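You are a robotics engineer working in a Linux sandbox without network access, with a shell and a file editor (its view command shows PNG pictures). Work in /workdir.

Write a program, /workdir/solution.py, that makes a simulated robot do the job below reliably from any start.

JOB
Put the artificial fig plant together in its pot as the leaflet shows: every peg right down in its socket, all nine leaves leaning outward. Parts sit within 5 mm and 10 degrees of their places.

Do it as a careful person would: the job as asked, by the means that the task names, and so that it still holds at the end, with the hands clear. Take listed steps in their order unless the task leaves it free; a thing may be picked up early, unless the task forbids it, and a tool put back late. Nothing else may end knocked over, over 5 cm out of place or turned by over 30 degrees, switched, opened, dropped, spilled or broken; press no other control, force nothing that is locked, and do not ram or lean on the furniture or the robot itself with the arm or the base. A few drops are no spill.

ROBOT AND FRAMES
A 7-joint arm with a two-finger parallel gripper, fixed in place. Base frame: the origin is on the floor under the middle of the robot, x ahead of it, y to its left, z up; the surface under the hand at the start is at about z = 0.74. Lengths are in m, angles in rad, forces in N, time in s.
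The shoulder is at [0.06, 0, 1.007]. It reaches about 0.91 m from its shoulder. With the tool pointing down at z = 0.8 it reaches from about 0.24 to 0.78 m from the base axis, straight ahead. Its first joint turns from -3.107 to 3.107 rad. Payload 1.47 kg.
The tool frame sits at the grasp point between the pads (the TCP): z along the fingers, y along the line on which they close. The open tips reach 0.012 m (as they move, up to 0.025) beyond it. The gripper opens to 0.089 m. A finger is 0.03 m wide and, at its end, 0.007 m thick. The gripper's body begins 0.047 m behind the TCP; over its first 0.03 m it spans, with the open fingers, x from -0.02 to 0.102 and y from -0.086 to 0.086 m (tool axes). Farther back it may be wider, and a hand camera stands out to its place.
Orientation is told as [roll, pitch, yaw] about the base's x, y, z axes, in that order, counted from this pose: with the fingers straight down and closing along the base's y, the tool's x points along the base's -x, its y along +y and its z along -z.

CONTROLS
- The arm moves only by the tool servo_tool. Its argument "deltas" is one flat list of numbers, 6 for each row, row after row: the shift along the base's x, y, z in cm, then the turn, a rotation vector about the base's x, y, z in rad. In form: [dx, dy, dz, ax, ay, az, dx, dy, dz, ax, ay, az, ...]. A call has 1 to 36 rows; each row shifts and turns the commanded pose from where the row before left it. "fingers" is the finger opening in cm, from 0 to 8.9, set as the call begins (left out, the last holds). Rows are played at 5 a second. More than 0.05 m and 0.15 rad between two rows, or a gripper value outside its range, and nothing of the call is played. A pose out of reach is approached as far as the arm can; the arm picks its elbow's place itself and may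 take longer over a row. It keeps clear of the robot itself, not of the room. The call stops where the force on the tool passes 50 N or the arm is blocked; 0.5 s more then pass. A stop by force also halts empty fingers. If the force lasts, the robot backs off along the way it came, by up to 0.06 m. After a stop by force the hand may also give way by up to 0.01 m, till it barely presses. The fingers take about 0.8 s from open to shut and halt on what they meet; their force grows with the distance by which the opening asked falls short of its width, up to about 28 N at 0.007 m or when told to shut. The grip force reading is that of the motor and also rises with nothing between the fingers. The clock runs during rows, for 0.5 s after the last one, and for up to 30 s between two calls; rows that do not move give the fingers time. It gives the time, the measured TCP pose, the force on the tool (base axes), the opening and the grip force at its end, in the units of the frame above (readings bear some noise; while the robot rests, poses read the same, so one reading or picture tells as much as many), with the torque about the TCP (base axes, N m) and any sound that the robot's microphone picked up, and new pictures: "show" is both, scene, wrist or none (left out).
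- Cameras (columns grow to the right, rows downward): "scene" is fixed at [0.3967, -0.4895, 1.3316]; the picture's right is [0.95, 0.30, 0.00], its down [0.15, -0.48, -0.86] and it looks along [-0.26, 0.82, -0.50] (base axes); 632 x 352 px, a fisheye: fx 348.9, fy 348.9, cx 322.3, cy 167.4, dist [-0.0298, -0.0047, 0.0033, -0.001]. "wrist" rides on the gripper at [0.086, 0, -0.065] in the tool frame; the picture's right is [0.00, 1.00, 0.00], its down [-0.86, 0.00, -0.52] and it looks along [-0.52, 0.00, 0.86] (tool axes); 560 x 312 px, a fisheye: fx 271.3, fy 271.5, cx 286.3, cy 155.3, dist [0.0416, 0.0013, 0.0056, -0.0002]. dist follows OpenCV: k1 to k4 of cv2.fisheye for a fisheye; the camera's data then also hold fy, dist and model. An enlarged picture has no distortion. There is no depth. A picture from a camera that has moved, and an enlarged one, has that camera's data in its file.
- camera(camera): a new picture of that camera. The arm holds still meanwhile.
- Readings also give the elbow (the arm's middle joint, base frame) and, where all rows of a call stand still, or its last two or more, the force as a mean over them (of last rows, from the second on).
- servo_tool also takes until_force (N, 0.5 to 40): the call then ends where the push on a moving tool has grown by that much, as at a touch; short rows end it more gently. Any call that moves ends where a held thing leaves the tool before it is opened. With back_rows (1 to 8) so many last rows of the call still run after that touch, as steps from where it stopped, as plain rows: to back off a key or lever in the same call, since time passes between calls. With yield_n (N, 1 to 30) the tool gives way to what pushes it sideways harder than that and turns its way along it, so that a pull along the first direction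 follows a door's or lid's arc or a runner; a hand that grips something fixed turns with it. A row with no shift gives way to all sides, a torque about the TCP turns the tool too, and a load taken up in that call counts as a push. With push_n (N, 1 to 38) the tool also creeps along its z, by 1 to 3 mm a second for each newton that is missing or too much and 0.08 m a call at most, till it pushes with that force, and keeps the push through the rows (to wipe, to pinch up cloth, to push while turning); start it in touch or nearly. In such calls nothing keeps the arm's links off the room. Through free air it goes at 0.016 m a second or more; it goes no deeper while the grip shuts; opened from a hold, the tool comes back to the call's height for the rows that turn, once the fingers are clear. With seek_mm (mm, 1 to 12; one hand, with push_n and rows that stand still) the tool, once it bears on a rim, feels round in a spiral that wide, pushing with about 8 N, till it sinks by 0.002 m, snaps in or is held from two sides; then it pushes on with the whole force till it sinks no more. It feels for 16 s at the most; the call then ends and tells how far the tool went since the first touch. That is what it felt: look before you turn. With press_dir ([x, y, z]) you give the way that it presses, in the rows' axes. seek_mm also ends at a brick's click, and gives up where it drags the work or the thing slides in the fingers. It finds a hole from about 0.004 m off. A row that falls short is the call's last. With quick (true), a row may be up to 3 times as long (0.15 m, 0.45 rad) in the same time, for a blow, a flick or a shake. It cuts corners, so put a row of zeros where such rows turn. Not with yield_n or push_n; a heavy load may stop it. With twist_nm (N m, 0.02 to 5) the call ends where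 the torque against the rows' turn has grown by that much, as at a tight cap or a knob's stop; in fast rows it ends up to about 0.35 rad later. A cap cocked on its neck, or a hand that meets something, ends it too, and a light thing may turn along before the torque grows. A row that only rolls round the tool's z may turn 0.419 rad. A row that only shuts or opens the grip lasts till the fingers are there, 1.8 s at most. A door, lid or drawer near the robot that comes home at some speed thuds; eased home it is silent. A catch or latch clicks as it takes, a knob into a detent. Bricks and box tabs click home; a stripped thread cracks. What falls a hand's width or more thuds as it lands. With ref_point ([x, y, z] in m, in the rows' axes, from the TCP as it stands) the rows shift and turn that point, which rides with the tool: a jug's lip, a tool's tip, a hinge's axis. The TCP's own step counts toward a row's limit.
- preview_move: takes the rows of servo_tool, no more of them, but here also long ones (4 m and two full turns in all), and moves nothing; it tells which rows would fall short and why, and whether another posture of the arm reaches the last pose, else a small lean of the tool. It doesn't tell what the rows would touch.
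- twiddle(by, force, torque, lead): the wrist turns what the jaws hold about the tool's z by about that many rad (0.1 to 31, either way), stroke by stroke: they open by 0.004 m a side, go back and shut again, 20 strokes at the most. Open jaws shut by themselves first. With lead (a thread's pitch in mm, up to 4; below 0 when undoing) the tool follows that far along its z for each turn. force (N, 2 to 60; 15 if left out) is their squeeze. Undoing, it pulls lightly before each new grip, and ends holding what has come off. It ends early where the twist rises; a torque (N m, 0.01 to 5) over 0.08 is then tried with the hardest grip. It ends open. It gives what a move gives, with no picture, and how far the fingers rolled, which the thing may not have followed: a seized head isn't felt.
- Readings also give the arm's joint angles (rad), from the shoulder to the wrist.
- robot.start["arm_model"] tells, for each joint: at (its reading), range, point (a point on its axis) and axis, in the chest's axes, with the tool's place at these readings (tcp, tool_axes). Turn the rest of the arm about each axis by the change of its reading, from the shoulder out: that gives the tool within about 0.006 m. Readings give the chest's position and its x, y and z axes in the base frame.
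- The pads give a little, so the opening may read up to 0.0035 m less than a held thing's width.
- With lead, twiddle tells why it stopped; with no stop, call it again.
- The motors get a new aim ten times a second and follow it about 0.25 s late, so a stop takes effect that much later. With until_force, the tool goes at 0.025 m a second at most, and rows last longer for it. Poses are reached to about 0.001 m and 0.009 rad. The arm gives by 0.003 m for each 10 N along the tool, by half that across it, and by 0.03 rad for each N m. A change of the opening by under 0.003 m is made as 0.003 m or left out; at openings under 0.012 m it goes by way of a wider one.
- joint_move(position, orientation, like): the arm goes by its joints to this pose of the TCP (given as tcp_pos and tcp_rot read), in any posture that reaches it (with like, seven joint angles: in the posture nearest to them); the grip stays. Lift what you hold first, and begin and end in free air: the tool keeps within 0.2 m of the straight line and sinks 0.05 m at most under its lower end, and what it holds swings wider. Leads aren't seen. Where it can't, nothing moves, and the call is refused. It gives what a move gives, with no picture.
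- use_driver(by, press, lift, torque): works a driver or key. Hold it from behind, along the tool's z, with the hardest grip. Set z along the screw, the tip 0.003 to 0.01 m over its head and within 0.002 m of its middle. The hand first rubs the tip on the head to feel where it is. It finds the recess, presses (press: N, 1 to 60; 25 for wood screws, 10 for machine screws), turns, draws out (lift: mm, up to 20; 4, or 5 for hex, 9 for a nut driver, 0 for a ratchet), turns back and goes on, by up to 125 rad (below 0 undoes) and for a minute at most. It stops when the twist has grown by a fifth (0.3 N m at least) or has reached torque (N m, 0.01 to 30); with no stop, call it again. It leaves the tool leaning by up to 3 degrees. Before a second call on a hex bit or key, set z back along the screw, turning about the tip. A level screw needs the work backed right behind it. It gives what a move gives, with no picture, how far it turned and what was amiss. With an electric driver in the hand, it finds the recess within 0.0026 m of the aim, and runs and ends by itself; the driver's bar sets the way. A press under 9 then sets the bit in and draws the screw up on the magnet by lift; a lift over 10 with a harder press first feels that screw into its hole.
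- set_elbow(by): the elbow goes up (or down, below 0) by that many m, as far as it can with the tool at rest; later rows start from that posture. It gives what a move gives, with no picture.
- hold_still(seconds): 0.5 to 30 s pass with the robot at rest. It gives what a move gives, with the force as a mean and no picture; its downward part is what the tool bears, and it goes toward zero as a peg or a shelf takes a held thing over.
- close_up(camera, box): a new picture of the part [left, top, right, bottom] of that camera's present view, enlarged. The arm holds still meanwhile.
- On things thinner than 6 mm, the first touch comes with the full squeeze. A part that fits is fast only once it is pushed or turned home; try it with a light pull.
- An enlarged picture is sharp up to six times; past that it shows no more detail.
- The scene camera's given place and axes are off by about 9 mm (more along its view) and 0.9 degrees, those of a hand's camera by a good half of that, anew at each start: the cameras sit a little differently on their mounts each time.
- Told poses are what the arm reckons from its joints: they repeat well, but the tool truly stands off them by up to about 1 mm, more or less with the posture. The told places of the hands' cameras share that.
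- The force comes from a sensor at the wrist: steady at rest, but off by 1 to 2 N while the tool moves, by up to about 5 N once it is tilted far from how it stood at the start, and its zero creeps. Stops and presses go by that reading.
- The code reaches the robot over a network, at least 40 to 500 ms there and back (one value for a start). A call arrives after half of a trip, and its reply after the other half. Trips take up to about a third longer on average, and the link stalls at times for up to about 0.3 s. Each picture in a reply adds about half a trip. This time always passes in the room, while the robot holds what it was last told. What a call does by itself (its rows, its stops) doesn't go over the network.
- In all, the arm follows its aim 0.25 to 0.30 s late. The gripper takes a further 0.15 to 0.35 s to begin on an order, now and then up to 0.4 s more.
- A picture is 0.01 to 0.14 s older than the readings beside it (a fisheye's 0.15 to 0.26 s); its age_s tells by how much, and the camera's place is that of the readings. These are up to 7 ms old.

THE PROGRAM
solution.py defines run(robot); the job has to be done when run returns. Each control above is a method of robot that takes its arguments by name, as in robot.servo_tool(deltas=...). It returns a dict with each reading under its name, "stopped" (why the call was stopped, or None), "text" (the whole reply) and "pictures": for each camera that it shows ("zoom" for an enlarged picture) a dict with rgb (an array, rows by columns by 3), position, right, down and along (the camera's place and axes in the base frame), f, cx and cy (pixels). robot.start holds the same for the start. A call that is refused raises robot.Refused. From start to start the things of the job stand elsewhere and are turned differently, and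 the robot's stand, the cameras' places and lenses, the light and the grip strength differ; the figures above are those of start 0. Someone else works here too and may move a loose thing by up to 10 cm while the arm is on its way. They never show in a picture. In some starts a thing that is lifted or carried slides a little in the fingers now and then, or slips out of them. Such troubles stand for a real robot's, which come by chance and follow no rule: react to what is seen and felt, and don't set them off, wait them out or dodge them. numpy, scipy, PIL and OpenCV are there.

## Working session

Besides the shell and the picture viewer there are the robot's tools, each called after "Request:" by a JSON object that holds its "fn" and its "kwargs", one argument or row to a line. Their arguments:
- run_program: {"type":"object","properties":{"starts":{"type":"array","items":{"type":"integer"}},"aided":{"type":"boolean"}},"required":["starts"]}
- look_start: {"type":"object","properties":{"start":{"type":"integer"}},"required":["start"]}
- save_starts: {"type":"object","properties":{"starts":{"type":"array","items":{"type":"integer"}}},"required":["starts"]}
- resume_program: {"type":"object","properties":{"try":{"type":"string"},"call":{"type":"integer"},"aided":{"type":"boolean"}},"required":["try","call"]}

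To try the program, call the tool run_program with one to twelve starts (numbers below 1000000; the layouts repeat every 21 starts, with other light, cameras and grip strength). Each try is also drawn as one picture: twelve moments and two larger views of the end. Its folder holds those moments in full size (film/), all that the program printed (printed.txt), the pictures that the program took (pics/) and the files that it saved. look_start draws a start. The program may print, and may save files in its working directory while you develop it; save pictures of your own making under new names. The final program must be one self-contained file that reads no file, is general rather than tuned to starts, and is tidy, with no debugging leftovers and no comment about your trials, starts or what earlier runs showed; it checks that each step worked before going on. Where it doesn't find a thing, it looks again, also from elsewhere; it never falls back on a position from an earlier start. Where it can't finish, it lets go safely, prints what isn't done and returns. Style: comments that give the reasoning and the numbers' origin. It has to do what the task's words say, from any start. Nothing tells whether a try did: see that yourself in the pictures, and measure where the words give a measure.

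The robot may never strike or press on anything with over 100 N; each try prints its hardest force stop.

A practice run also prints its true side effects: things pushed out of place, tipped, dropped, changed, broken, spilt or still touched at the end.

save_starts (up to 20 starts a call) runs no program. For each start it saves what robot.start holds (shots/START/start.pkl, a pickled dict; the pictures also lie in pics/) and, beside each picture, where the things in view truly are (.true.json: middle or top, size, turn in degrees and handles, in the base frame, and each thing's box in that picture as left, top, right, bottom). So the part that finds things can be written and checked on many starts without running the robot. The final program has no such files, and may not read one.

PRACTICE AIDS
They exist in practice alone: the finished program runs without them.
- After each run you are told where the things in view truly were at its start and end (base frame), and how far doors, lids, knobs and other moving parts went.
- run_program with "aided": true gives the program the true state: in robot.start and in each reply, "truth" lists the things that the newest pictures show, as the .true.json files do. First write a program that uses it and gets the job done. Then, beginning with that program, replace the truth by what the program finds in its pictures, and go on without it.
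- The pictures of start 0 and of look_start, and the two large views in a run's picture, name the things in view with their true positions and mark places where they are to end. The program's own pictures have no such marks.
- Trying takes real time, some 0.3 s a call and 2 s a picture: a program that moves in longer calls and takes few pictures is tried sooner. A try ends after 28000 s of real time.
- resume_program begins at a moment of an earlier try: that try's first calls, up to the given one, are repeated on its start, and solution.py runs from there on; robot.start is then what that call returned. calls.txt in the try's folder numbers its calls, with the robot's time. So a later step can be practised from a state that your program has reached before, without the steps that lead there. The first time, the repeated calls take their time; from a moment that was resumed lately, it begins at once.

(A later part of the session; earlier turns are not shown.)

```bash
cd /workdir && wc -l src/*.py && cat src/e_find.py
```

```text
   407 src/a_geom.py
   219 src/b_sight.py
   190 src/c_arm.py
   102 src/d_room.py
   278 src/e_find.py
   361 src/f_plan.py
   194 src/g_plant.py
   512 src/h_job.py
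  2263 total


# ---------------------------------------------------------------- finding things
# Each picture is sorted into colour classes, and the pictures are cast back into a grid over the table. A thing
# shows there as a patch of its own shape; its mesh is slid over the grid, and the best places are then checked
# against the edges in the pictures.

COLOUR = dict(leaf='green', bud='green', trunk='brown', gravel='black', pot='pale', holder='wood', leaflet='pale')
PARTS = ('gravel', 'trunk', 'leaf', 'bud')
LYING = (41, 52, 62)  # degrees by which the three leaves lean when they rest on peg and blade; from their meshes
ON_BACK = (-143, -134, -125)  # the same when they rest on stalk and midrib


def bluish(rgb):
    """The table top is the only blue thing of any size."""
    r, g, b = np.moveaxis(rgb.astype(float), -1, 0)
    return (b > 1.08 * r) & (g < 1.05 * b) & (b > 40)


def classes(view, white):
    """How well each pixel fits each class, from 0 to 1. Colours count relative to the table's (`white`), which
    takes out the camera's cast; the bounds lie half way between the values measured on the things."""
    r, g, b = np.moveaxis(np.log((cv2.GaussianBlur(view.rgb.astype(np.float32), (0, 0), 0.8) + 2) / white), -1, 0)
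    warm, green, bright = r - b, g - (r + b) / 2, np.float32((r + g + b) / 3)
    spot = cv2.morphologyEx(bright, cv2.MORPH_BLACKHAT, cv2.getStructuringElement(cv2.MORPH_ELLIPSE, (15, 15)))

    def over(value, bound, soft):
        return np.clip((value - bound) / (2 * soft) + 0.5, 0, 1)

    leafy, woody = over(green, 0.2, 0.08), over(warm, 0.55, 0.1)
    grey = over(warm, 0.17, 0.07) * (1 - woody) * (1 - leafy)
    return dict(green=leafy, table=1 - over(warm, 0.17, 0.07), wood=woody * (1 - leafy),
                brown=over(warm, 0.45, 0.1) * (1 - leafy) * over(-bright, 0.5, 0.35),
                black=grey * over(-bright, 0.75, 0.15), pale=grey * over(bright, -0.65, 0.15),
                hole=cv2.dilate(over(spot, 0.6, 0.25), np.ones((3, 3))) * (1 - leafy))


class Grid:
    """For each cell over a stretch of table and each class, the share of the views that see that class there.
    The pixels of the fingers and of things already known do not count."""

    def __init__(self, views, white, names, known, low, high, cell, table):
        self.low, self.cell, self.table = np.asarray(low, float), cell, table
        self.count = nx, ny, nz = np.ceil((high - self.low) / cell).astype(int)
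        ground = self.low[:2] + cell * np.stack(np.meshgrid(np.arange(nx), np.arange(ny)), -1)
        sums = np.zeros((nz, ny, nx, len(names) + 1), np.float32)
        for view in views:
            eye, found = view.T[:3, 3], classes(view, white)
            image = np.stack([found[name] for name in names] + [np.ones(view.rgb.shape[:2])], -1).astype(np.float32)
            image[view.handed() | view.covered(known)] = 0
            u = view.project(np.dstack([ground, np.full((ny, nx), table)])).astype(np.float32)
            near = (1 / (((ground - eye[:2]) ** 2).sum(2) + (eye[2] - table) ** 2)).astype(np.float32)
            flat = cv2.remap(image, u[..., 0], u[..., 1], cv2.INTER_LINEAR) * near[..., None] ** 1.5
            cx, cy = (eye[:2] - self.low[:2]) / cell
            for k, z in enumerate(self.low[2] + cell * np.arange(nz)):
                s = (eye[2] - z) / (eye[2] - table)  # a higher layer is the table's picture shrunk towards the eye
                if s > 0.15:
                    sums[k] += cv2.warpAffine(flat, np.array([[s, 0, cx - s * cx], [0, s, cy - s * cy]]), (nx, ny))
        # A view from 0.4 m weighs 16. The 6 keeps what only one view shows from counting in full.
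        self.share = {name: sums[..., k] / (sums[..., -1] + 6) for k, name in enumerate(names)}

    def places(self, cells):
        """The x and y of cells given as rows and columns."""
        return self.low[:2] + self.cell * np.asarray(cells)[:, ::-1]

    def score(self, poses, name, points, weights):
        X = (points @ poses[:, :3, :3].transpose(0, 2, 1) + poses[:, None, :3, 3] - self.low) / self.cell
        return ndimage.map_coordinates(self.share[name], X.T[::-1], order=1).T @ weights


def attitudes(thing):
    """The ways in which a thing may rest: its tilt, and heights (mm) of its lowest point above the table."""
    if thing.kind == 'leaf':  # in a holder; on peg and blade, maybe across a rail; on its back
        tilts = [LYING[thing.size] + d for d in (-14, 0, 14)] + [ON_BACK[thing.size] + d for d in (-12, 2)]
        return [(turn(y=DROOP), [RAIL - LEAF_PEG])] + [
            (turn(x=roll * DEG) @ turn(y=tilt * DEG), [0, 12, RAIL]) for tilt in tilts for roll in (-22, 0, 22)]
    if thing.kind == 'trunk':  # on its peg; on two cups with peg or top; on its top
        between_cups = turn(z=-(CUP_BEARING[thing.size] + 60) * DEG)
        return [(turn(y=tilt * DEG) @ between_cups, [0, 6, RAIL]) for tilt in (0, 65, 85, 128, 180)]
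    if thing.kind == 'bud':
        return [(np.eye(4), [0, RAIL - BUD_PEG]), (turn(y=88 * DEG), [0, 8, RAIL])]
    return [(np.eye(4), [0, 8, RAIL] if thing.kind == 'gravel' else [0])]


def stencil(thing, tilt, gap, count):
    """A class, with points (in the thing's axes) that should show it and points `gap` beside them that should
    not. The first weigh 1 in all and the others -1."""
    name, dense = COLOUR[thing.kind], apply(tilt, thing.shape.cloud(gap / 2))
    if thing.kind == 'leaflet':  # it hides what is behind it, so only its footprint stands out
        dense[:, 2] = 3 * MM
    if thing.kind == 'trunk' and lean(tilt) < 0.1:  # a trunk hardly shows against a holder, but its sockets do
        name, gap, dense = 'hole', 1.3 * gap, apply(tilt, np.array([S[:3, 3] for S in cups(thing.size) + top(thing.size)[:1]]))
    random = np.random.default_rng(0)
    inside = dense[random.permutation(len(dense))[:count]]
    beside = (dense[:, None] + np.c_[circle(gap, 6), np.zeros(6)]).reshape(-1, 3)
    squeeze = (1, 1, 0.4)  # the views are from above, so they tell heights less well
    beside = thinned(beside[cKDTree(dense * squeeze).query(beside * squeeze)[0] > 0.7 * gap], gap / 2)
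    beside = beside[random.permutation(len(beside))[:count]]
    return (name, apply(inv(tilt), np.r_[inside, beside]),
            np.r_[np.full(len(inside), 1 / len(inside)), np.full(len(beside), -1 / len(beside))])


def guesses(grid, thing):
    """Poses at which a thing's shape shows in a grid, as things with a score."""
    gap, (nx, ny, _) = 1.8 * grid.cell, grid.count
    whole = dict(pot=1, gravel=1).get(thing.kind, 360)
    turns = np.arange(0, whole, 15 if thing.kind in ('leaf', 'bud') else 7.5) * DEG
    found = []
    for tilt, heights in attitudes(thing):
        name, points, weights = stencil(thing, tilt, gap, 70)
        share, stride = grid.share[name], 1 if name == 'hole' else 2
        cells = np.argwhere(ndimage.maximum_filter(share.max(0), 3)[::stride, ::stride] > 0.4) * stride
        centred = tilt @ pose(p=-points[weights > 0].mean(0))
        floor = grid.table - apply(centred, thing.shape.corners)[:, 2].min()
        tries = [shift(z=floor + height * MM) @ turn(z=a) @ centred for height in heights for a in turns]
        steps = [np.round((apply(T, points) - UP * grid.low[2]) / grid.cell).astype(int) @ (1, nx, nx * ny) for T in tries]
        scores = np.array([share.take((cells @ (nx, 1))[:, None] + step, mode='clip') @ weights for step in steps])
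        for k, i in zip(*np.unravel_index(np.argsort(-scores, axis=None)[:400], scores.shape)):
            if scores[k, i] > 0.12:
                found.append((scores[k, i], shift(*grid.places(cells[i:i + 1])[0]) @ tries[k], tilt))
    kept, middles = [], np.zeros((0, 3))
    for score, T, tilt in sorted(found, key=lambda f: -f[0]):  # the best four unlike ones in each neighbourhood
        guess = thing.at(T)
        near = np.flatnonzero(norm(middles - guess.middle) < 5 * gap)
        if len(kept) < 48 and len(near) < 4 and not any(alike(guess, kept[k], 2.5 * gap) for k in near):
            guess.tilt = tilt
            kept, middles = kept + [guess], np.r_[middles, [guess.middle]]
    random = np.random.default_rng(0)
    for guess in kept:  # each is shaken into place by ever smaller random steps
        marks = stencil(thing, guess.tilt, gap, 160)
        free = np.array([1, 1, 1, 1, 1, 1] if lean(guess.tilt) > 0.1 else [1, 1, 0.3 * (thing.kind in PARTS), 0, 0, 1])
        for size in np.geomspace(1, 0.15, 14):
            steps = random.normal(size=(24, 6)) * free * size * grid.cell
            steps[0] = 0
            poses = np.tile(guess.T, (len(steps), 1, 1))
            R = Rotation.from_rotvec(steps[:, 3:] * 1.5 / thing.shape.radius).as_matrix()
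            poses[:, :3, :3] = R @ guess.T[:3, :3]
            poses[:, :3, 3] = guess.middle + steps[:, :3] + R @ (guess.T[:3, 3] - guess.middle)
            scores = grid.score(poses, *marks)
            guess.T, guess.score = poses[scores.argmax()], scores.max()
    return kept


def alike(a, b, within):
    """Whether two things are of one kind and lie in nearly the same way, allowing for their symmetry."""
    if a.name != b.name or norm(a.middle - b.middle) > within:
        return False
    order = dict(trunk=3, pot=24, gravel=24, bud=24).get(a.kind, 1)
    R = a.T[:3, :3].T @ b.T[:3, :3]
    spin = wrap(order * np.arctan2(R[1, 0] - R[0, 1], R[0, 0] + R[1, 1])) / order
    return np.hypot(np.arccos(np.clip(R[2, 2], -1, 1)), spin) * a.shape.radius < within


def shared(a, b, within):
    """The share of a's surface that lies near b's."""
    if norm(a.middle - b.middle) > a.shape.radius + b.shape.radius:
        return 0.0
    return (cKDTree(b.cloud(7 * MM)).query(a.cloud(7 * MM))[0] < within).mean()


def in_sight(thing, view, mask):
    """The share of a thing that a view shows outside a mask."""
    X = thing.cloud(max(7 * MM, thing.shape.radius / 10))
    u = view.project(X)
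    u = u[view.shows(u)].astype(int)
    return (~mask[u[:, 1], u[:, 0]]).sum() / len(X)


def best_views(thing, views, count):
    """The views that show most of a thing, and largest."""
    worth = np.array([in_sight(thing, view, view.handed()) / norm(thing.middle - view.T[:3, 3]) for view in views])
    return [views[k] for k in np.argsort(-worth)[:count] if worth[k] > 0.3 * worth.max()]


def settle(thing, views, others, reach, **how):
    """Fits a loose thing that may be about `reach` from where it is thought to be."""
    d = reach / 2 / MM
    a = min(d * MM / thing.shape.radius * 1.5 / DEG, 8)
    level = thing.kind not in PARTS
    tip = 0.2 if level else min(a, 2) if lean(thing.T) < 0.1 else a
    return fit(thing, views, others, [d, d, min(d, 2) if level else d, tip, tip, a], reach, **how)


def recognise(grid, views, wanted, known, enough):
    """Finds as many as it can of the wanted things (kinds and sizes, one entry for each), best first."""
    wanted, found = list(wanted), []
    pool = [g for kind, size in dict.fromkeys(wanted) for g in guesses(grid, Thing(kind, size))]
    pool = [g for g in sorted(pool, key=lambda g: -g.score) if g.score > 0.15]
    for _ in range(len(wanted) + 6):
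        pool = [g for g in pool if (g.kind, g.size) in wanted]
        if not pool:
            break
        rivals = pool[:1]
        for g in pool[1:]:
            if len(rivals) < 5 and g.score > 0.6 * pool[0].score and shared(g, pool[0], 3 * grid.cell) > 0.4:
                if not any(alike(g, r, 2 * grid.cell) for r in rivals):
                    rivals.append(g)
        pool = [g for g in pool if not any(alike(g, r, 2 * grid.cell) for r in rivals)]
        for g in rivals:
            chosen = best_views(g, views, 4)
            g.agreement = settle(g, chosen, known + found, 2 * grid.cell, starts=16, count=200) if chosen else 0
            # An outline may also fit by slipping onto a thing found before, or onto a smaller copy in front of it.
            twins = [t for t in known + found if COLOUR[t.kind] == COLOUR[g.kind] and t.kind != 'leaflet'
                     and norm(t.middle - g.middle) < 0.15]
            if twins and sum(in_sight(g, v, v.covered(twins)) - 0.3 * in_sight(g, v, v.handed()) for v in chosen) < 0:
                g.agreement = 0
        best = max(rivals, key=lambda g: g.agreement + 0.3 * g.score)
        if best.agreement > enough:
            wanted.remove((best.kind, best.size))
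            found.append(best)
            pool = [g for g in pool if shared(g, best, 3 * grid.cell) < 0.5]
    return found


def inside(edge, place):
    """How far a point lies within the table's edge."""
    return cv2.pointPolygonTest(edge.astype(np.float32), (float(place[0]), float(place[1])), True)


class Scene:
    """The table and the things known on it."""

    def __init__(self, views, table):
        self.things, self.table = [], table
        pixels = np.concatenate([view.rgb[::4, ::4].reshape(-1, 3) for view in views])
        self.white = np.median(pixels[bluish(pixels)], 0).astype(np.float32) + 2
        grid = Grid(views, self.white, ['table'], [], (-1.25, -1.25, table), (1.25, 1.25, table + MM), 0.01, table)
        patches = ndimage.label(ndimage.binary_opening(grid.share['table'][0] > 0.4, iterations=2))[0]
        areas = np.bincount(patches.ravel()) * (np.arange(patches.max() + 1) > 0)
        # The things on it may cut the top into patches; stray blue elsewhere is small or far from the largest.
        near = np.unique(patches[ndimage.distance_transform_edt(patches != areas.argmax()) < 0.25 / grid.cell])
        top = grid.places(np.argwhere(np.isin(patches, near[areas[near] * grid.cell ** 2 > 0.012])))
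        self.edge = cv2.convexHull(top.astype(np.float32))[:, 0].astype(float)

    def find(self, views, wanted, around=None):
        """Adds and returns those of the wanted things that the views show, on all the table or round a point."""
        wanted, low, high = list(wanted), self.edge.min(0) - 0.06, self.edge.max(0) + 0.06
        count = len(self.things)
        if around is not None:
            low, high = np.maximum(low, around[:2] - 0.32), np.minimum(high, around[:2] + 0.32)

        def take(grid, kinds, enough):
            for thing in recognise(grid, views, [w for w in wanted if w[0] in kinds], self.things, enough):
                wanted.remove((thing.kind, thing.size))
                self.things.append(thing)

        if any(kind not in PARTS for kind, _ in wanted):
            grid = Grid(views, self.white, ['wood', 'pale'], self.things, np.r_[low, self.table],
                        np.r_[high, self.table + 0.28], 0.01, self.table)
            on_table = np.zeros(grid.count[1::-1], np.uint8)  # the floor is wood as well
            cv2.fillConvexPoly(on_table, ((self.edge - low) / grid.cell).round().astype(np.int32), 1)
            for share in grid.share.values():
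                share *= ndimage.binary_dilation(on_table, iterations=4)
            for kind, enough in (('pot', 0.45), ('holder', 0.4), ('leaflet', 0.7)):
                take(grid, [kind], enough)
        # What is found in one round is masked in the next, which brings out what it half hid.
        for enough in (0.75, 0.62, 0.55):
            if any(kind in PARTS for kind, _ in wanted):
                grid = Grid(views, self.white, ['green', 'brown', 'black', 'hole'],
                            [t for t in self.things if t.kind != 'holder'], np.r_[low, self.table - 0.016],
                            np.r_[high, self.table + 0.13], 0.004, self.table)
                take(grid, ['leaf', 'bud'], enough)
                take(grid, ['gravel'], enough)
                take(grid, ['trunk'], enough - 0.12)  # brown on wood has weak edges
        return self.things[count:]

    def without(self, things):
        scene = copy.copy(self)
        scene.things = [t for t in self.things if t not in things]
        return scene

    def gone(self, thing, view):
        """Whether a fisheye picture shows that a thing is no longer where it was."""
        if in_sight(thing, view, view.handed()) < 0.6:
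            return False
        trial = thing.at(thing.T)
        agrees = settle(trial, [view], [t for t in self.things if t is not thing], 4 * MM, starts=8, count=200)
        return agrees < 0.4 and sum(t.silhouette.sum() for t in trial.traces) > 50
```

```bash
cd /workdir && cat src/f_plan.py
```

```text
# ---------------------------------------------------------------- choosing grasps

STANDOFF = 45 * MM  # the last stretch, over which the open hand moves along its own axis
PUSH = 65 * MM      # the length of a push; it swings a leaf by about 30 degrees


def handle(part):
    """The round stretch of a part that the pads pinch: its ends along z and its diameter, in mm."""
    if part.kind == 'trunk':
        return 0, TRUNK_HEIGHT[part.size], 2 * TRUNK_RADIUS[part.size] - 0.2
    return dict(leaf=(0, COLLAR_HEIGHT, 2 * COLLAR_RADIUS), gravel=(6, 15.64, 34.1), bud=(20, 32, 14.7))[part.kind]


def centre(part):
    """The middle of a part's handle."""
    return apply(part.T, UP * np.mean(handle(part)[:2]) * MM)


def jaws(part, G):
    """A frame (part's axes) on the handle where the pads meet it: z along the handle, y across the pads."""
    low, high, _ = handle(part)
    across = unit(G[:3, 1] * (1, 1, 0))
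    height = np.clip(apply(G, UP * 0.018)[2], (low + 3) * MM, (high - 3) * MM)
    return pose(np.c_[np.cross(across, UP), across, UP], UP * height)


def centred(part, G):
    """What becomes of a grasp as the pads shut: they bring the handle midway between them and along them."""
    pivot = jaws(part, G)
    axis = np.cross(G[:3, 1], pivot[:3, 1])
    G = pose(p=pivot[:3, 3]) @ pose(rot(axis)) @ pose(p=-pivot[:3, 3]) @ G
    return G @ shift(y=apply(inv(G), pivot[:3, 3])[1])


def tight(gap, wanted, least):
    """The cost of a clearance: none from `wanted` up, and endless under `least` (mm)."""
    gap = np.asarray(gap) / MM
    return np.where(gap < least, np.inf, 2 * np.clip((wanted - gap) / (wanted - least), 0, 1) ** 2)


@functools.lru_cache(maxsize=None)
def surroundings(kind, size):
    """Points on a part apart from its handle, dense near it; for a leaf also those on the trunk that takes it."""
    shape, middle = Thing(kind, size).shape, centre(Thing(kind, size, np.eye(4)))
    fine, coarse = shape.cloud(0.6 * MM, (0,)), shape.cloud(2.5 * MM, (0,))
    own = np.r_[fine[norm(fine - middle) < 0.035], coarse[norm(coarse - middle) > 0.033]]
    if kind != 'leaf':
        return own, own[:0]
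    trunk = Thing('trunk', size, inv(cups(size)[0])).cloud(0.6 * MM)
    return own, trunk[(trunk[:, 2] > -0.005) & (norm(trunk) < 0.035)]


class Grasp:
    """A way to hold a part: G is the tool's pose in the part's axes. The hand comes with `opening` and leaves a
    socket with `release`, which is less, as there is little room in the plant."""

    def __init__(self, part, G, cost=0.0, wanted=2.5):
        self.G, self.cost, self.wanted = G, cost, wanted
        self.own, self.trunk = surroundings(part.kind, part.size)
        self.width = handle(part)[2] * MM
        self.opening = self.width + dict(leaf=8, bud=9, trunk=11, gravel=15)[part.kind] * MM
        self.release = self.width + dict(leaf=5, bud=6, trunk=8, gravel=10)[part.kind] * MM

    def gap(self, X):
        return hand_gap(apply(inv(self.G), X), self.width, 4 * MM)

    def own_cost(self):
        """The cost of how near the hand comes to the rest of the part."""
        X, gap = apply(inv(self.G), self.own), self.gap(self.own)
        for back in np.linspace(0, STANDOFF, 5):
            if gap > -MM:
                gap = hand_gap(X + UP * back, self.opening, gap)
        return tight(gap, self.wanted, -0.5)


def pinches(part, middle, spins, pitch, aside, bite, spare):
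    """Tool poses whose pads close across a part's handle at the height `middle`: from any side (spin), with the
    tool at an angle to its axis (pitch) and the handle off the pads' middle (aside). The tips go just so deep
    that `bite` mm of the handle would still lie on the pads if they were `spare` mm short."""
    low, high, width = handle(part)
    along = np.arange(low, high, 0.1) - middle
    x, z = aside + along * np.sin(pitch * DEG), -along * np.cos(pitch * DEG)
    outside = np.maximum(np.abs(x) - 11.9, 0)  # the pad is 29.4 wide, its corners rounded by 2.8, 1.35 from the tip
    needed = np.sort((z + 4.15 - np.sqrt(np.maximum(2.8 ** 2 - outside ** 2, 0)))[outside < 2.8])
    if len(needed) <= bite / 0.1:
        return []
    tool = turn(y=-pitch * DEG) @ pose(DOWN) @ shift(-aside * MM, 0, (needed[int(bite / 0.1)] + spare) * MM - tip_reach(width * MM))
    return [shift(z=middle * MM) @ turn(z=spin * DEG) @ tool for spin in spins]


@functools.lru_cache(maxsize=None)
def grasps(kind, size, final):
    """All grasps to be tried on a part; with the `final` ones it can go into the plant."""
    part = Thing(kind, size)
    if kind == 'leaf' and final:
        # In the plant the fingers pass between the blade and the top of the trunk, with 0.5 mm to spare on each
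        # side at a small leaf. They keep to the middle of that gap. Past 35 degrees the trunk hides the peg.
        found = []
        for spin, pitch in itertools.product(range(-20, 21, 10), range(10, 36, 5)):
            row = [Grasp(part, G) for aside in np.arange(-5, 5, 0.5) + 0.25 * pitch - 7
                   for G in pinches(part, 9, [spin], pitch, aside, 5, 2)]
            cost = (spin / 40) ** 2 + max(pitch - 25, 0) / 10
            found.append(max(((min(g.gap(g.own), g.gap(g.trunk)), cost, g.G) for g in row), key=lambda f: f[0]))
        best = min(max(f[0] for f in found), 2.5 * MM)
        return [Grasp(part, G, 1.5 * max(best - gap, 0) / (best + 0.5 * MM) + cost, 0)
                for gap, cost, G in found if gap > -0.3 * MM]
    middles, pitches, asides, bite, spare = dict(
        leaf=([7], range(-180, 180, 12), (-11, -6, 0, 6, 11), 5, 2.2),
        trunk=(handle(part)[1] - np.array([7, 18, 30]), range(-60, 61, 10) if final else range(-140, 141, 20), [0], 8, 3.5),
        bud=([26], range(-70, 71, 10), (-9, -5, 0, 5, 9), 7, 2.5), gravel=([11.5], (-10, 0, 10), [0], 4.2, 2))[kind]
    return [Grasp(part, G, (aside / 12) ** 2 + (middles[0] - middle) / 60)
            for middle, pitch, aside in itertools.product(middles, pitches, asides)
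            for G in pinches(part, middle, range(0, 360, 12 if kind == 'leaf' else 20), pitch, aside, bite, spare)]


def way_out(part):
    """The direction in which a part is lifted: along its peg if it stands, as that may be in a socket."""
    return part.T[:3, 2] if lean(part.T) < 12 * DEG else UP


def rests(part):
    """Attitudes in which a part may be put down with its lowest point at z = 0, each with a cost; the first is the
    one that it comes to rest in. A leaf falls on its belly from any tilt up to 120 degrees, where it stands on
    the tip of its blade. That is how one on its back is turned over; where that can't be done, it is first
    moved as it lies."""
    if part.kind == 'leaf':
        lying = LYING[part.size]
        tilts = [(turn(x=roll * DEG) @ turn(y=tilt * DEG), (roll / 30) ** 2 + ((tilt - lying) / 35) ** 2)
                 for tilt in [lying, lying - 15] + list(range(120, lying + 8, -15)) for roll in (0, -20, 20, -40, 40)]
        tilts.append((turn(y=ON_BACK[part.size] * DEG), 9))
    elif part.kind == 'trunk':  # on its peg, or on its peg and two cups at the tilt that its mesh gives
        tilts = [(np.eye(4), 0)] + [(turn(y=(70, 66, 90)[part.size] * DEG)
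                                     @ turn(z=(120 * j - CUP_BEARING[part.size] - 60) * DEG), 0.5) for j in range(3)]
    else:
        tilts = [(np.eye(4), 0)]
    return [(shift(z=-apply(T, part.shape.corners)[:, 2].min()) @ T, cost) for T, cost in tilts]


def settled(part, T):
    """Where a part that is let go at T, touching the table, is likely to come to rest."""
    if part.kind != 'leaf' or T[2, 0] > 0:  # not a leaf, or one on its back
        return T
    lowest = part.shape.corners[apply(T, part.shape.corners)[:, 2].argmin()]
    rest = turn(z=bearing(T[:3, 1]) - np.pi / 2) @ rests(part)[0][0]
    return shift(*apply(T, lowest) - apply(rest, lowest) * (1, 1, 0)) @ rest


def lies_over(upper, lower):
    """Whether one thing is in the way of another being lifted."""
    if norm(upper.middle - lower.middle) > upper.shape.radius + lower.shape.radius + STANDOFF:
        return False
    A, B = upper.cloud(2.5 * MM), lower.cloud(2.5 * MM)
    distance, k = cKDTree(A[:, :2]).query(B[:, :2])
    above = (A[k, 2] - B[:, 2])[distance < 2 * MM]
    return len(above) > 3 and above.mean() > 0 and above.min() < STANDOFF


def pushed(part, lane, wide, grip):
    """Where a part ends as a flat front, twice `wide` across, goes along a lane's x and meets what is higher than
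    the lane. The force leans from the outline's normal by `grip` at most. The table's friction is taken to act at
    0.8 of the part's radius from its middle (the ellipsoidal model of slow pushing)."""
    T, stride = inv(lane) @ part.T, 5 * MM
    points = part.shape.cloud(2.5 * MM)
    points = points[apply(T, points)[:, 2] > MM]
    for front in np.arange(stride, PUSH + MM, stride):
        X, middle = apply(T, points) * (1, 1, 0), apply(T, part.shape.middle) * (1, 1, 0)
        met = X[(np.abs(X[:, 1]) < wide) & (np.abs(X[:, 0] - front + stride) < stride)]
        if len(met):
            touch = met.mean(0)
            normal = unit((X - touch)[norm(X - touch) < 12 * MM].sum(0) + (MM, 0, 0))
            force = rot(UP * np.clip(-bearing(normal), -grip, grip)) @ normal
            spin = np.cross(touch - middle, force) / (0.8 * part.shape.radius) ** 2
            size = (front - met[:, 0].min()) * max(normal[0], 0) / max((force + np.cross(spin, touch - middle)) @ normal, 0.5)
            T = shift(*middle + size * force) @ turn(*size * spin) @ shift(*-middle) @ T
    return part.at(lane @ T)


Plan = collections.namedtuple('Plan', 'cost part grasp end')


class Planner:
    """Picks a grasp together with the place where the part is let go, at the least cost."""

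    def __init__(self, joints, table, edge):
        self.joints, self.table, self.edge = joints, table, edge

    def room(self, part, things):
        return Room(things, self.table, centre(part))

    def socket_room(self, part, things):
        """The room round a part in its seat. A leaf's grasps allow for its trunk already."""
        return self.room(part, [t for t in things if part.kind != 'leaf' or (t.kind, t.size) != ('trunk', part.size)])

    def slant_cost(self, T, width):
        """The cost of tool poses for their lean and their height over the table."""
        slant = np.arccos(np.clip(-T[..., 2, 2], -1, 1))
        return np.where(slant > 68 * DEG, np.inf, (slant / (45 * DEG)) ** 2 + tight(hand_bottom(T, width) - self.table, 3, 1))

    def station_cost(self, room, T, width, opening, way, wanted, least):
        """The cost of the hand at T, where it passes open along its own axis and shut to `width` along `way`."""
        gap = wanted * MM
        for back in np.array([0, 0.1, 0.2, 0.35, 0.55, 0.75, 1]) * STANDOFF:
            gap = room.gap(T @ shift(z=-back), opening, gap)
            gap = room.gap(shift(*way * back) @ T, width, gap)
            if gap < least * MM:
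                return np.inf
        postures = []
        for E in (T, T @ shift(z=-STANDOFF), shift(*way * STANDOFF) @ T):
            q = self.joints.solve(E)
            postures.append(q)
            if q is None or np.abs(q - postures[0]).max() > 1 or not room.admits(self.joints.links(q)):
                return np.inf
        spare = min(np.minimum(p - self.joints.low, self.joints.high - p).min() for p in postures)
        stretch = min(p[3] for p in postures)  # the elbow's bend; a stretched arm has little reach left
        bend = min(p[5] for p in postures)     # round a straight wrist the joints spin for a small move
        return float(tight(gap, wanted, least) + 2 * np.clip([1 - spare / 0.25, 1 - stretch / 0.6, 1 - bend / 0.5], 0, 1).sum())

    def seat_cost(self, room, seat, grasp):
        return self.station_cost(room, seat @ grasp.G, grasp.width, grasp.release, seat[:3, 2], 3, -2)

    def take_cost(self, room, part, grasp):
        T, way = part.T @ grasp.G, way_out(part)
        cost = grasp.own_cost
        if cost < np.inf:
            cost = cost + self.station_cost(room, T, grasp.width, grasp.opening, way, 4, 0.5)
        if cost < np.inf:  # there must be a way up from there, with the part
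            T = shift(*way * STANDOFF) @ T
            router = Router(self.joints, room, grasp.width, apply(inv(grasp.G), part.shape.cloud(7 * MM)))
            if router.rise(T, self.joints.solve(T), self.table + 0.3) is None:
                return np.inf
        return cost

    def ranked(self, part, choices, ends):
        """Pairs of a grasp and an end (pose, cost), with the costs that are quick to tell, cheapest first."""
        G, width = np.array([g.G for g in choices]), choices[0].width
        first = np.array([g.cost for g in choices]) + self.slant_cost(part.T @ G, width)
        usable = np.flatnonzero(first < np.inf)
        costs = np.array([first[usable] + self.slant_cost(E @ G[usable], width) + extra for E, extra in ends])
        for j, i in zip(*np.unravel_index(np.argsort(costs, axis=None)[:np.isfinite(costs).sum()], costs.shape)):
            yield costs[j, i], choices[usable[i]], j

    def direct(self, part, things, seats, good=0.0):
        """The best Plan that takes a part to one of its seats in one go, or the first that is `good` enough."""
        best, taking = Plan(8.0, part, None, None), {}
        here = self.room(part, things)
        there = functools.lru_cache()(lambda j: self.socket_room(part.at(seats[j]), things))
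        for cost, grasp, j in self.ranked(part, grasps(part.kind, part.size, True), [(S, 0) for S in seats]):
            if cost > best.cost - 0.1 or best.cost < good:
                break
            if cost + taking.get(grasp, grasp.own_cost) < best.cost - 0.1:
                cost += self.seat_cost(there(j), seats[j], grasp)
                if cost + grasp.own_cost < best.cost and grasp not in taking:
                    taking[grasp] = self.take_cost(here, part, grasp)
                best = min(best, Plan(cost + taking.get(grasp, np.inf), part, grasp, seats[j]), key=lambda p: p.cost)
        return best if best.grasp else None

    def lift(self, part, things):
        """The best Plan that takes a part so that it can be put down again; its end is only an attitude."""
        best, taking = Plan(16.0, part, None, None), {}
        here, ends = self.room(part, things), [(shift(z=self.table) @ T, cost) for T, cost in rests(part)]
        for cost, grasp, j in self.ranked(part, grasps(part.kind, part.size, False), ends):
            if cost > best.cost - 0.1:
                break
            if grasp not in taking:
                taking[grasp] = self.take_cost(here, part, grasp)
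                best = min(best, Plan(cost + taking[grasp], part, grasp, ends[j][0]), key=lambda p: p.cost)
        return best if best.grasp else None

    def lanes(self, part, room):
        """Ways to push a part with the shut fingers, 2.5 mm over the table or a holder: the tool's first and last
        pose, and where the part ends with no friction at the tips and with much. The tips measure 32 by 14 mm,
        and more further up."""
        X = part.cloud(2.5 * MM)
        for heading, aside, floor in itertools.product(range(0, 360, 15), np.linspace(-0.8, 0.8, 11), (0, PLATE, RAIL)):
            lane = (shift(*part.middle[:2], self.table + (floor + 2.5) * MM) @ turn(z=heading * DEG)
                    @ shift(y=aside * part.shape.radius))
            Y = apply(inv(lane), X)
            for spin, ahead, wide in ((0, 16 * MM, 7 * MM), (90, 10 * MM, 16 * MM)):
                across = Y[np.abs(Y[:, 1]) < wide + 3 * MM]
                if (across[:, 2] > 3 * MM).sum() < 8:
                    continue
                front = lane @ shift(across[:, 0].min() - 4 * MM)
                start = front @ shift(-ahead, 0, tip_reach(0)) @ turn(z=spin * DEG) @ pose(DOWN)
                if room.gap(start, 0.0, MM) > -3 * MM and hand_gap(apply(inv(start), X), 0.0, 2 * MM) > 1.5 * MM:
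                    outcomes = [pushed(part, front, wide, grip * DEG) for grip in (0, 30)]
                    if all(norm(moved.middle - part.middle) > PUSH / 3 for moved in outcomes):  # no mere graze
                        for T in (start, start @ turn(z=np.pi)):
                            yield T, shift(*lane[:3, 0] * PUSH) @ T, outcomes

    def push(self, part, things):
        """The tool's first and last pose for a push after which a part can likely be taken, or None."""
        room, others = Room(things, self.table), cKDTree(np.concatenate([t.cloud(2.5 * MM) for t in things]))

        @functools.lru_cache()
        def crowding(moved):
            """The cost of the part running into other things (not what it lies on), or ending near them."""
            if inside(self.edge, moved.middle) < min(inside(self.edge, part.middle), part.shape.radius):
                return np.inf
            gaps = others.query(moved.cloud(2.5 * MM) + UP * 5 * MM, distance_upper_bound=2 * MM)[0]
            return 0.05 * np.isfinite(gaps).sum() - 150 * min(room.distance(centre(moved) + UP * 0.012), 0.05)

        options = [(max(map(crowding, lane[2])), *lane) for lane in self.lanes(part, room)]
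        best, seen = (np.inf, None), []
        for cost, start, end, outcomes in sorted(options, key=lambda option: option[0]):
            if len(seen) < 10 and not any(alike(outcomes[0], other, 6 * MM) for other in seen):
                for A, B in ((start, end), (end, start)):
                    if cost < np.inf:
                        near = Room(things, self.table, apply(A, UP * tip_reach(0)))
                        cost += self.station_cost(near, A, 0.0, 0.0, unit((B - A)[:3, 3]), 3, 1)
                if cost < np.inf:
                    seen.append(outcomes[0])
                    cost += sum(plan.cost / 2 if plan else 10 for plan in (self.lift(o, things) for o in outcomes))
                    best = min(best, (cost, (start, end)), key=lambda option: option[0])
        return best[1]

    def spots(self, part, attitude, things):
        """Shifts and turns over the table after which a part in this attitude lies free of all things; best first."""
        cell, low = 5 * MM, self.edge.min(0) - 0.2
        free = np.zeros(np.ceil((self.edge.max(0) + 0.2 - low) / cell).astype(int)[::-1], np.uint8)
        cv2.fillConvexPoly(free, ((self.edge - low) / cell).round().astype(np.int32), 1)
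        inland = ndimage.distance_transform_edt(free) * cell
        taken = np.clip((np.concatenate([t.cloud(cell) for t in things])[:, :2] - low) / cell, 0, np.array(free.shape[::-1]) - 1)
        for thing in things:
            if thing.kind == 'leaflet':
                cv2.fillConvexPoly(free, cv2.convexHull(((thing.cloud(cell)[:, :2] - low) / cell).astype(np.int32)), 0)
        free[taken[:, 1].astype(int), taken[:, 0].astype(int)] = 0
        space = ndimage.distance_transform_edt(free) * cell
        roomy = space[::4, ::4] > 0.025
        places = np.argwhere(roomy)[:, ::-1] * 4 * cell + low
        outline = thinned(apply(attitude, part.shape.cloud(cell)) * (1, 1, 0), 2 * cell)
        axis = next(t for t in things if t.kind == 'pot').T[:2, 3]
        # A part that falls bounces by about 0.1 m, so it is best not carried near the edge, or over the plant.
        beyond = wrap(bearing(places.T) - bearing(axis)) * wrap(bearing(part.middle) - bearing(axis)) < 0
        risk = 0.15 * np.maximum(0.15 - inland[::4, ::4][roomy], 0) + 0.012 * beyond
        options = []
        for yaw in np.arange(0, 360, 30) * DEG:
            X = (places[:, None] + apply(turn(z=yaw), np.r_[[attitude[:3, 3]], outline])[:, :2] - low) / cell
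            room = ndimage.map_coordinates(space, X.T[::-1], order=0)
            merit = np.minimum(room.min(0), 0.035) + 0.4 * np.minimum(room[0], 0.06) - risk \
                - 0.05 * np.abs(norm(places) - 0.52) - 0.01 * norm(places - part.middle[:2])
            for ahead in (0, 0.15):  # the hand will come from over the part and lean along it; the plant is wide
                merit -= 0.3 * np.maximum(0.32 - norm(places + ahead * np.array([np.cos(yaw), np.sin(yaw)]) - axis), 0)
            options += [(m, p, yaw) for m, p, least in zip(merit, places, room.min(0)) if least > 0.012]
        return [shift(*p) @ turn(z=yaw) for _, p, yaw in sorted(options, key=lambda o: -o[0])]

    def parking(self, part, grasp, things, cost_then):
        """Where to put down a held part. cost_then tells the cost of taking it up again from a pose."""
        ends = [(shift(z=self.table) @ T, cost) for T, cost in rests(part)]
        attitude = min(ends, key=lambda end: end[1] + self.slant_cost(end[0] @ grasp.G, grasp.width))[0]
        options = []
        for spot in self.spots(part, settled(part, attitude), things)[:1200:5]:
            end = spot @ attitude
            cost = self.station_cost(self.room(part.at(end), things), end @ grasp.G, grasp.width, grasp.opening, UP, 8, 3)
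            if cost < 1:
                options.append((cost + cost_then(settled(part, end)), end))
                if options[-1][0] < 1.5 + 0.05 * len(options) or len(options) == 40:
                    break
        return min(options, key=lambda option: option[0])[1] if options else None
```

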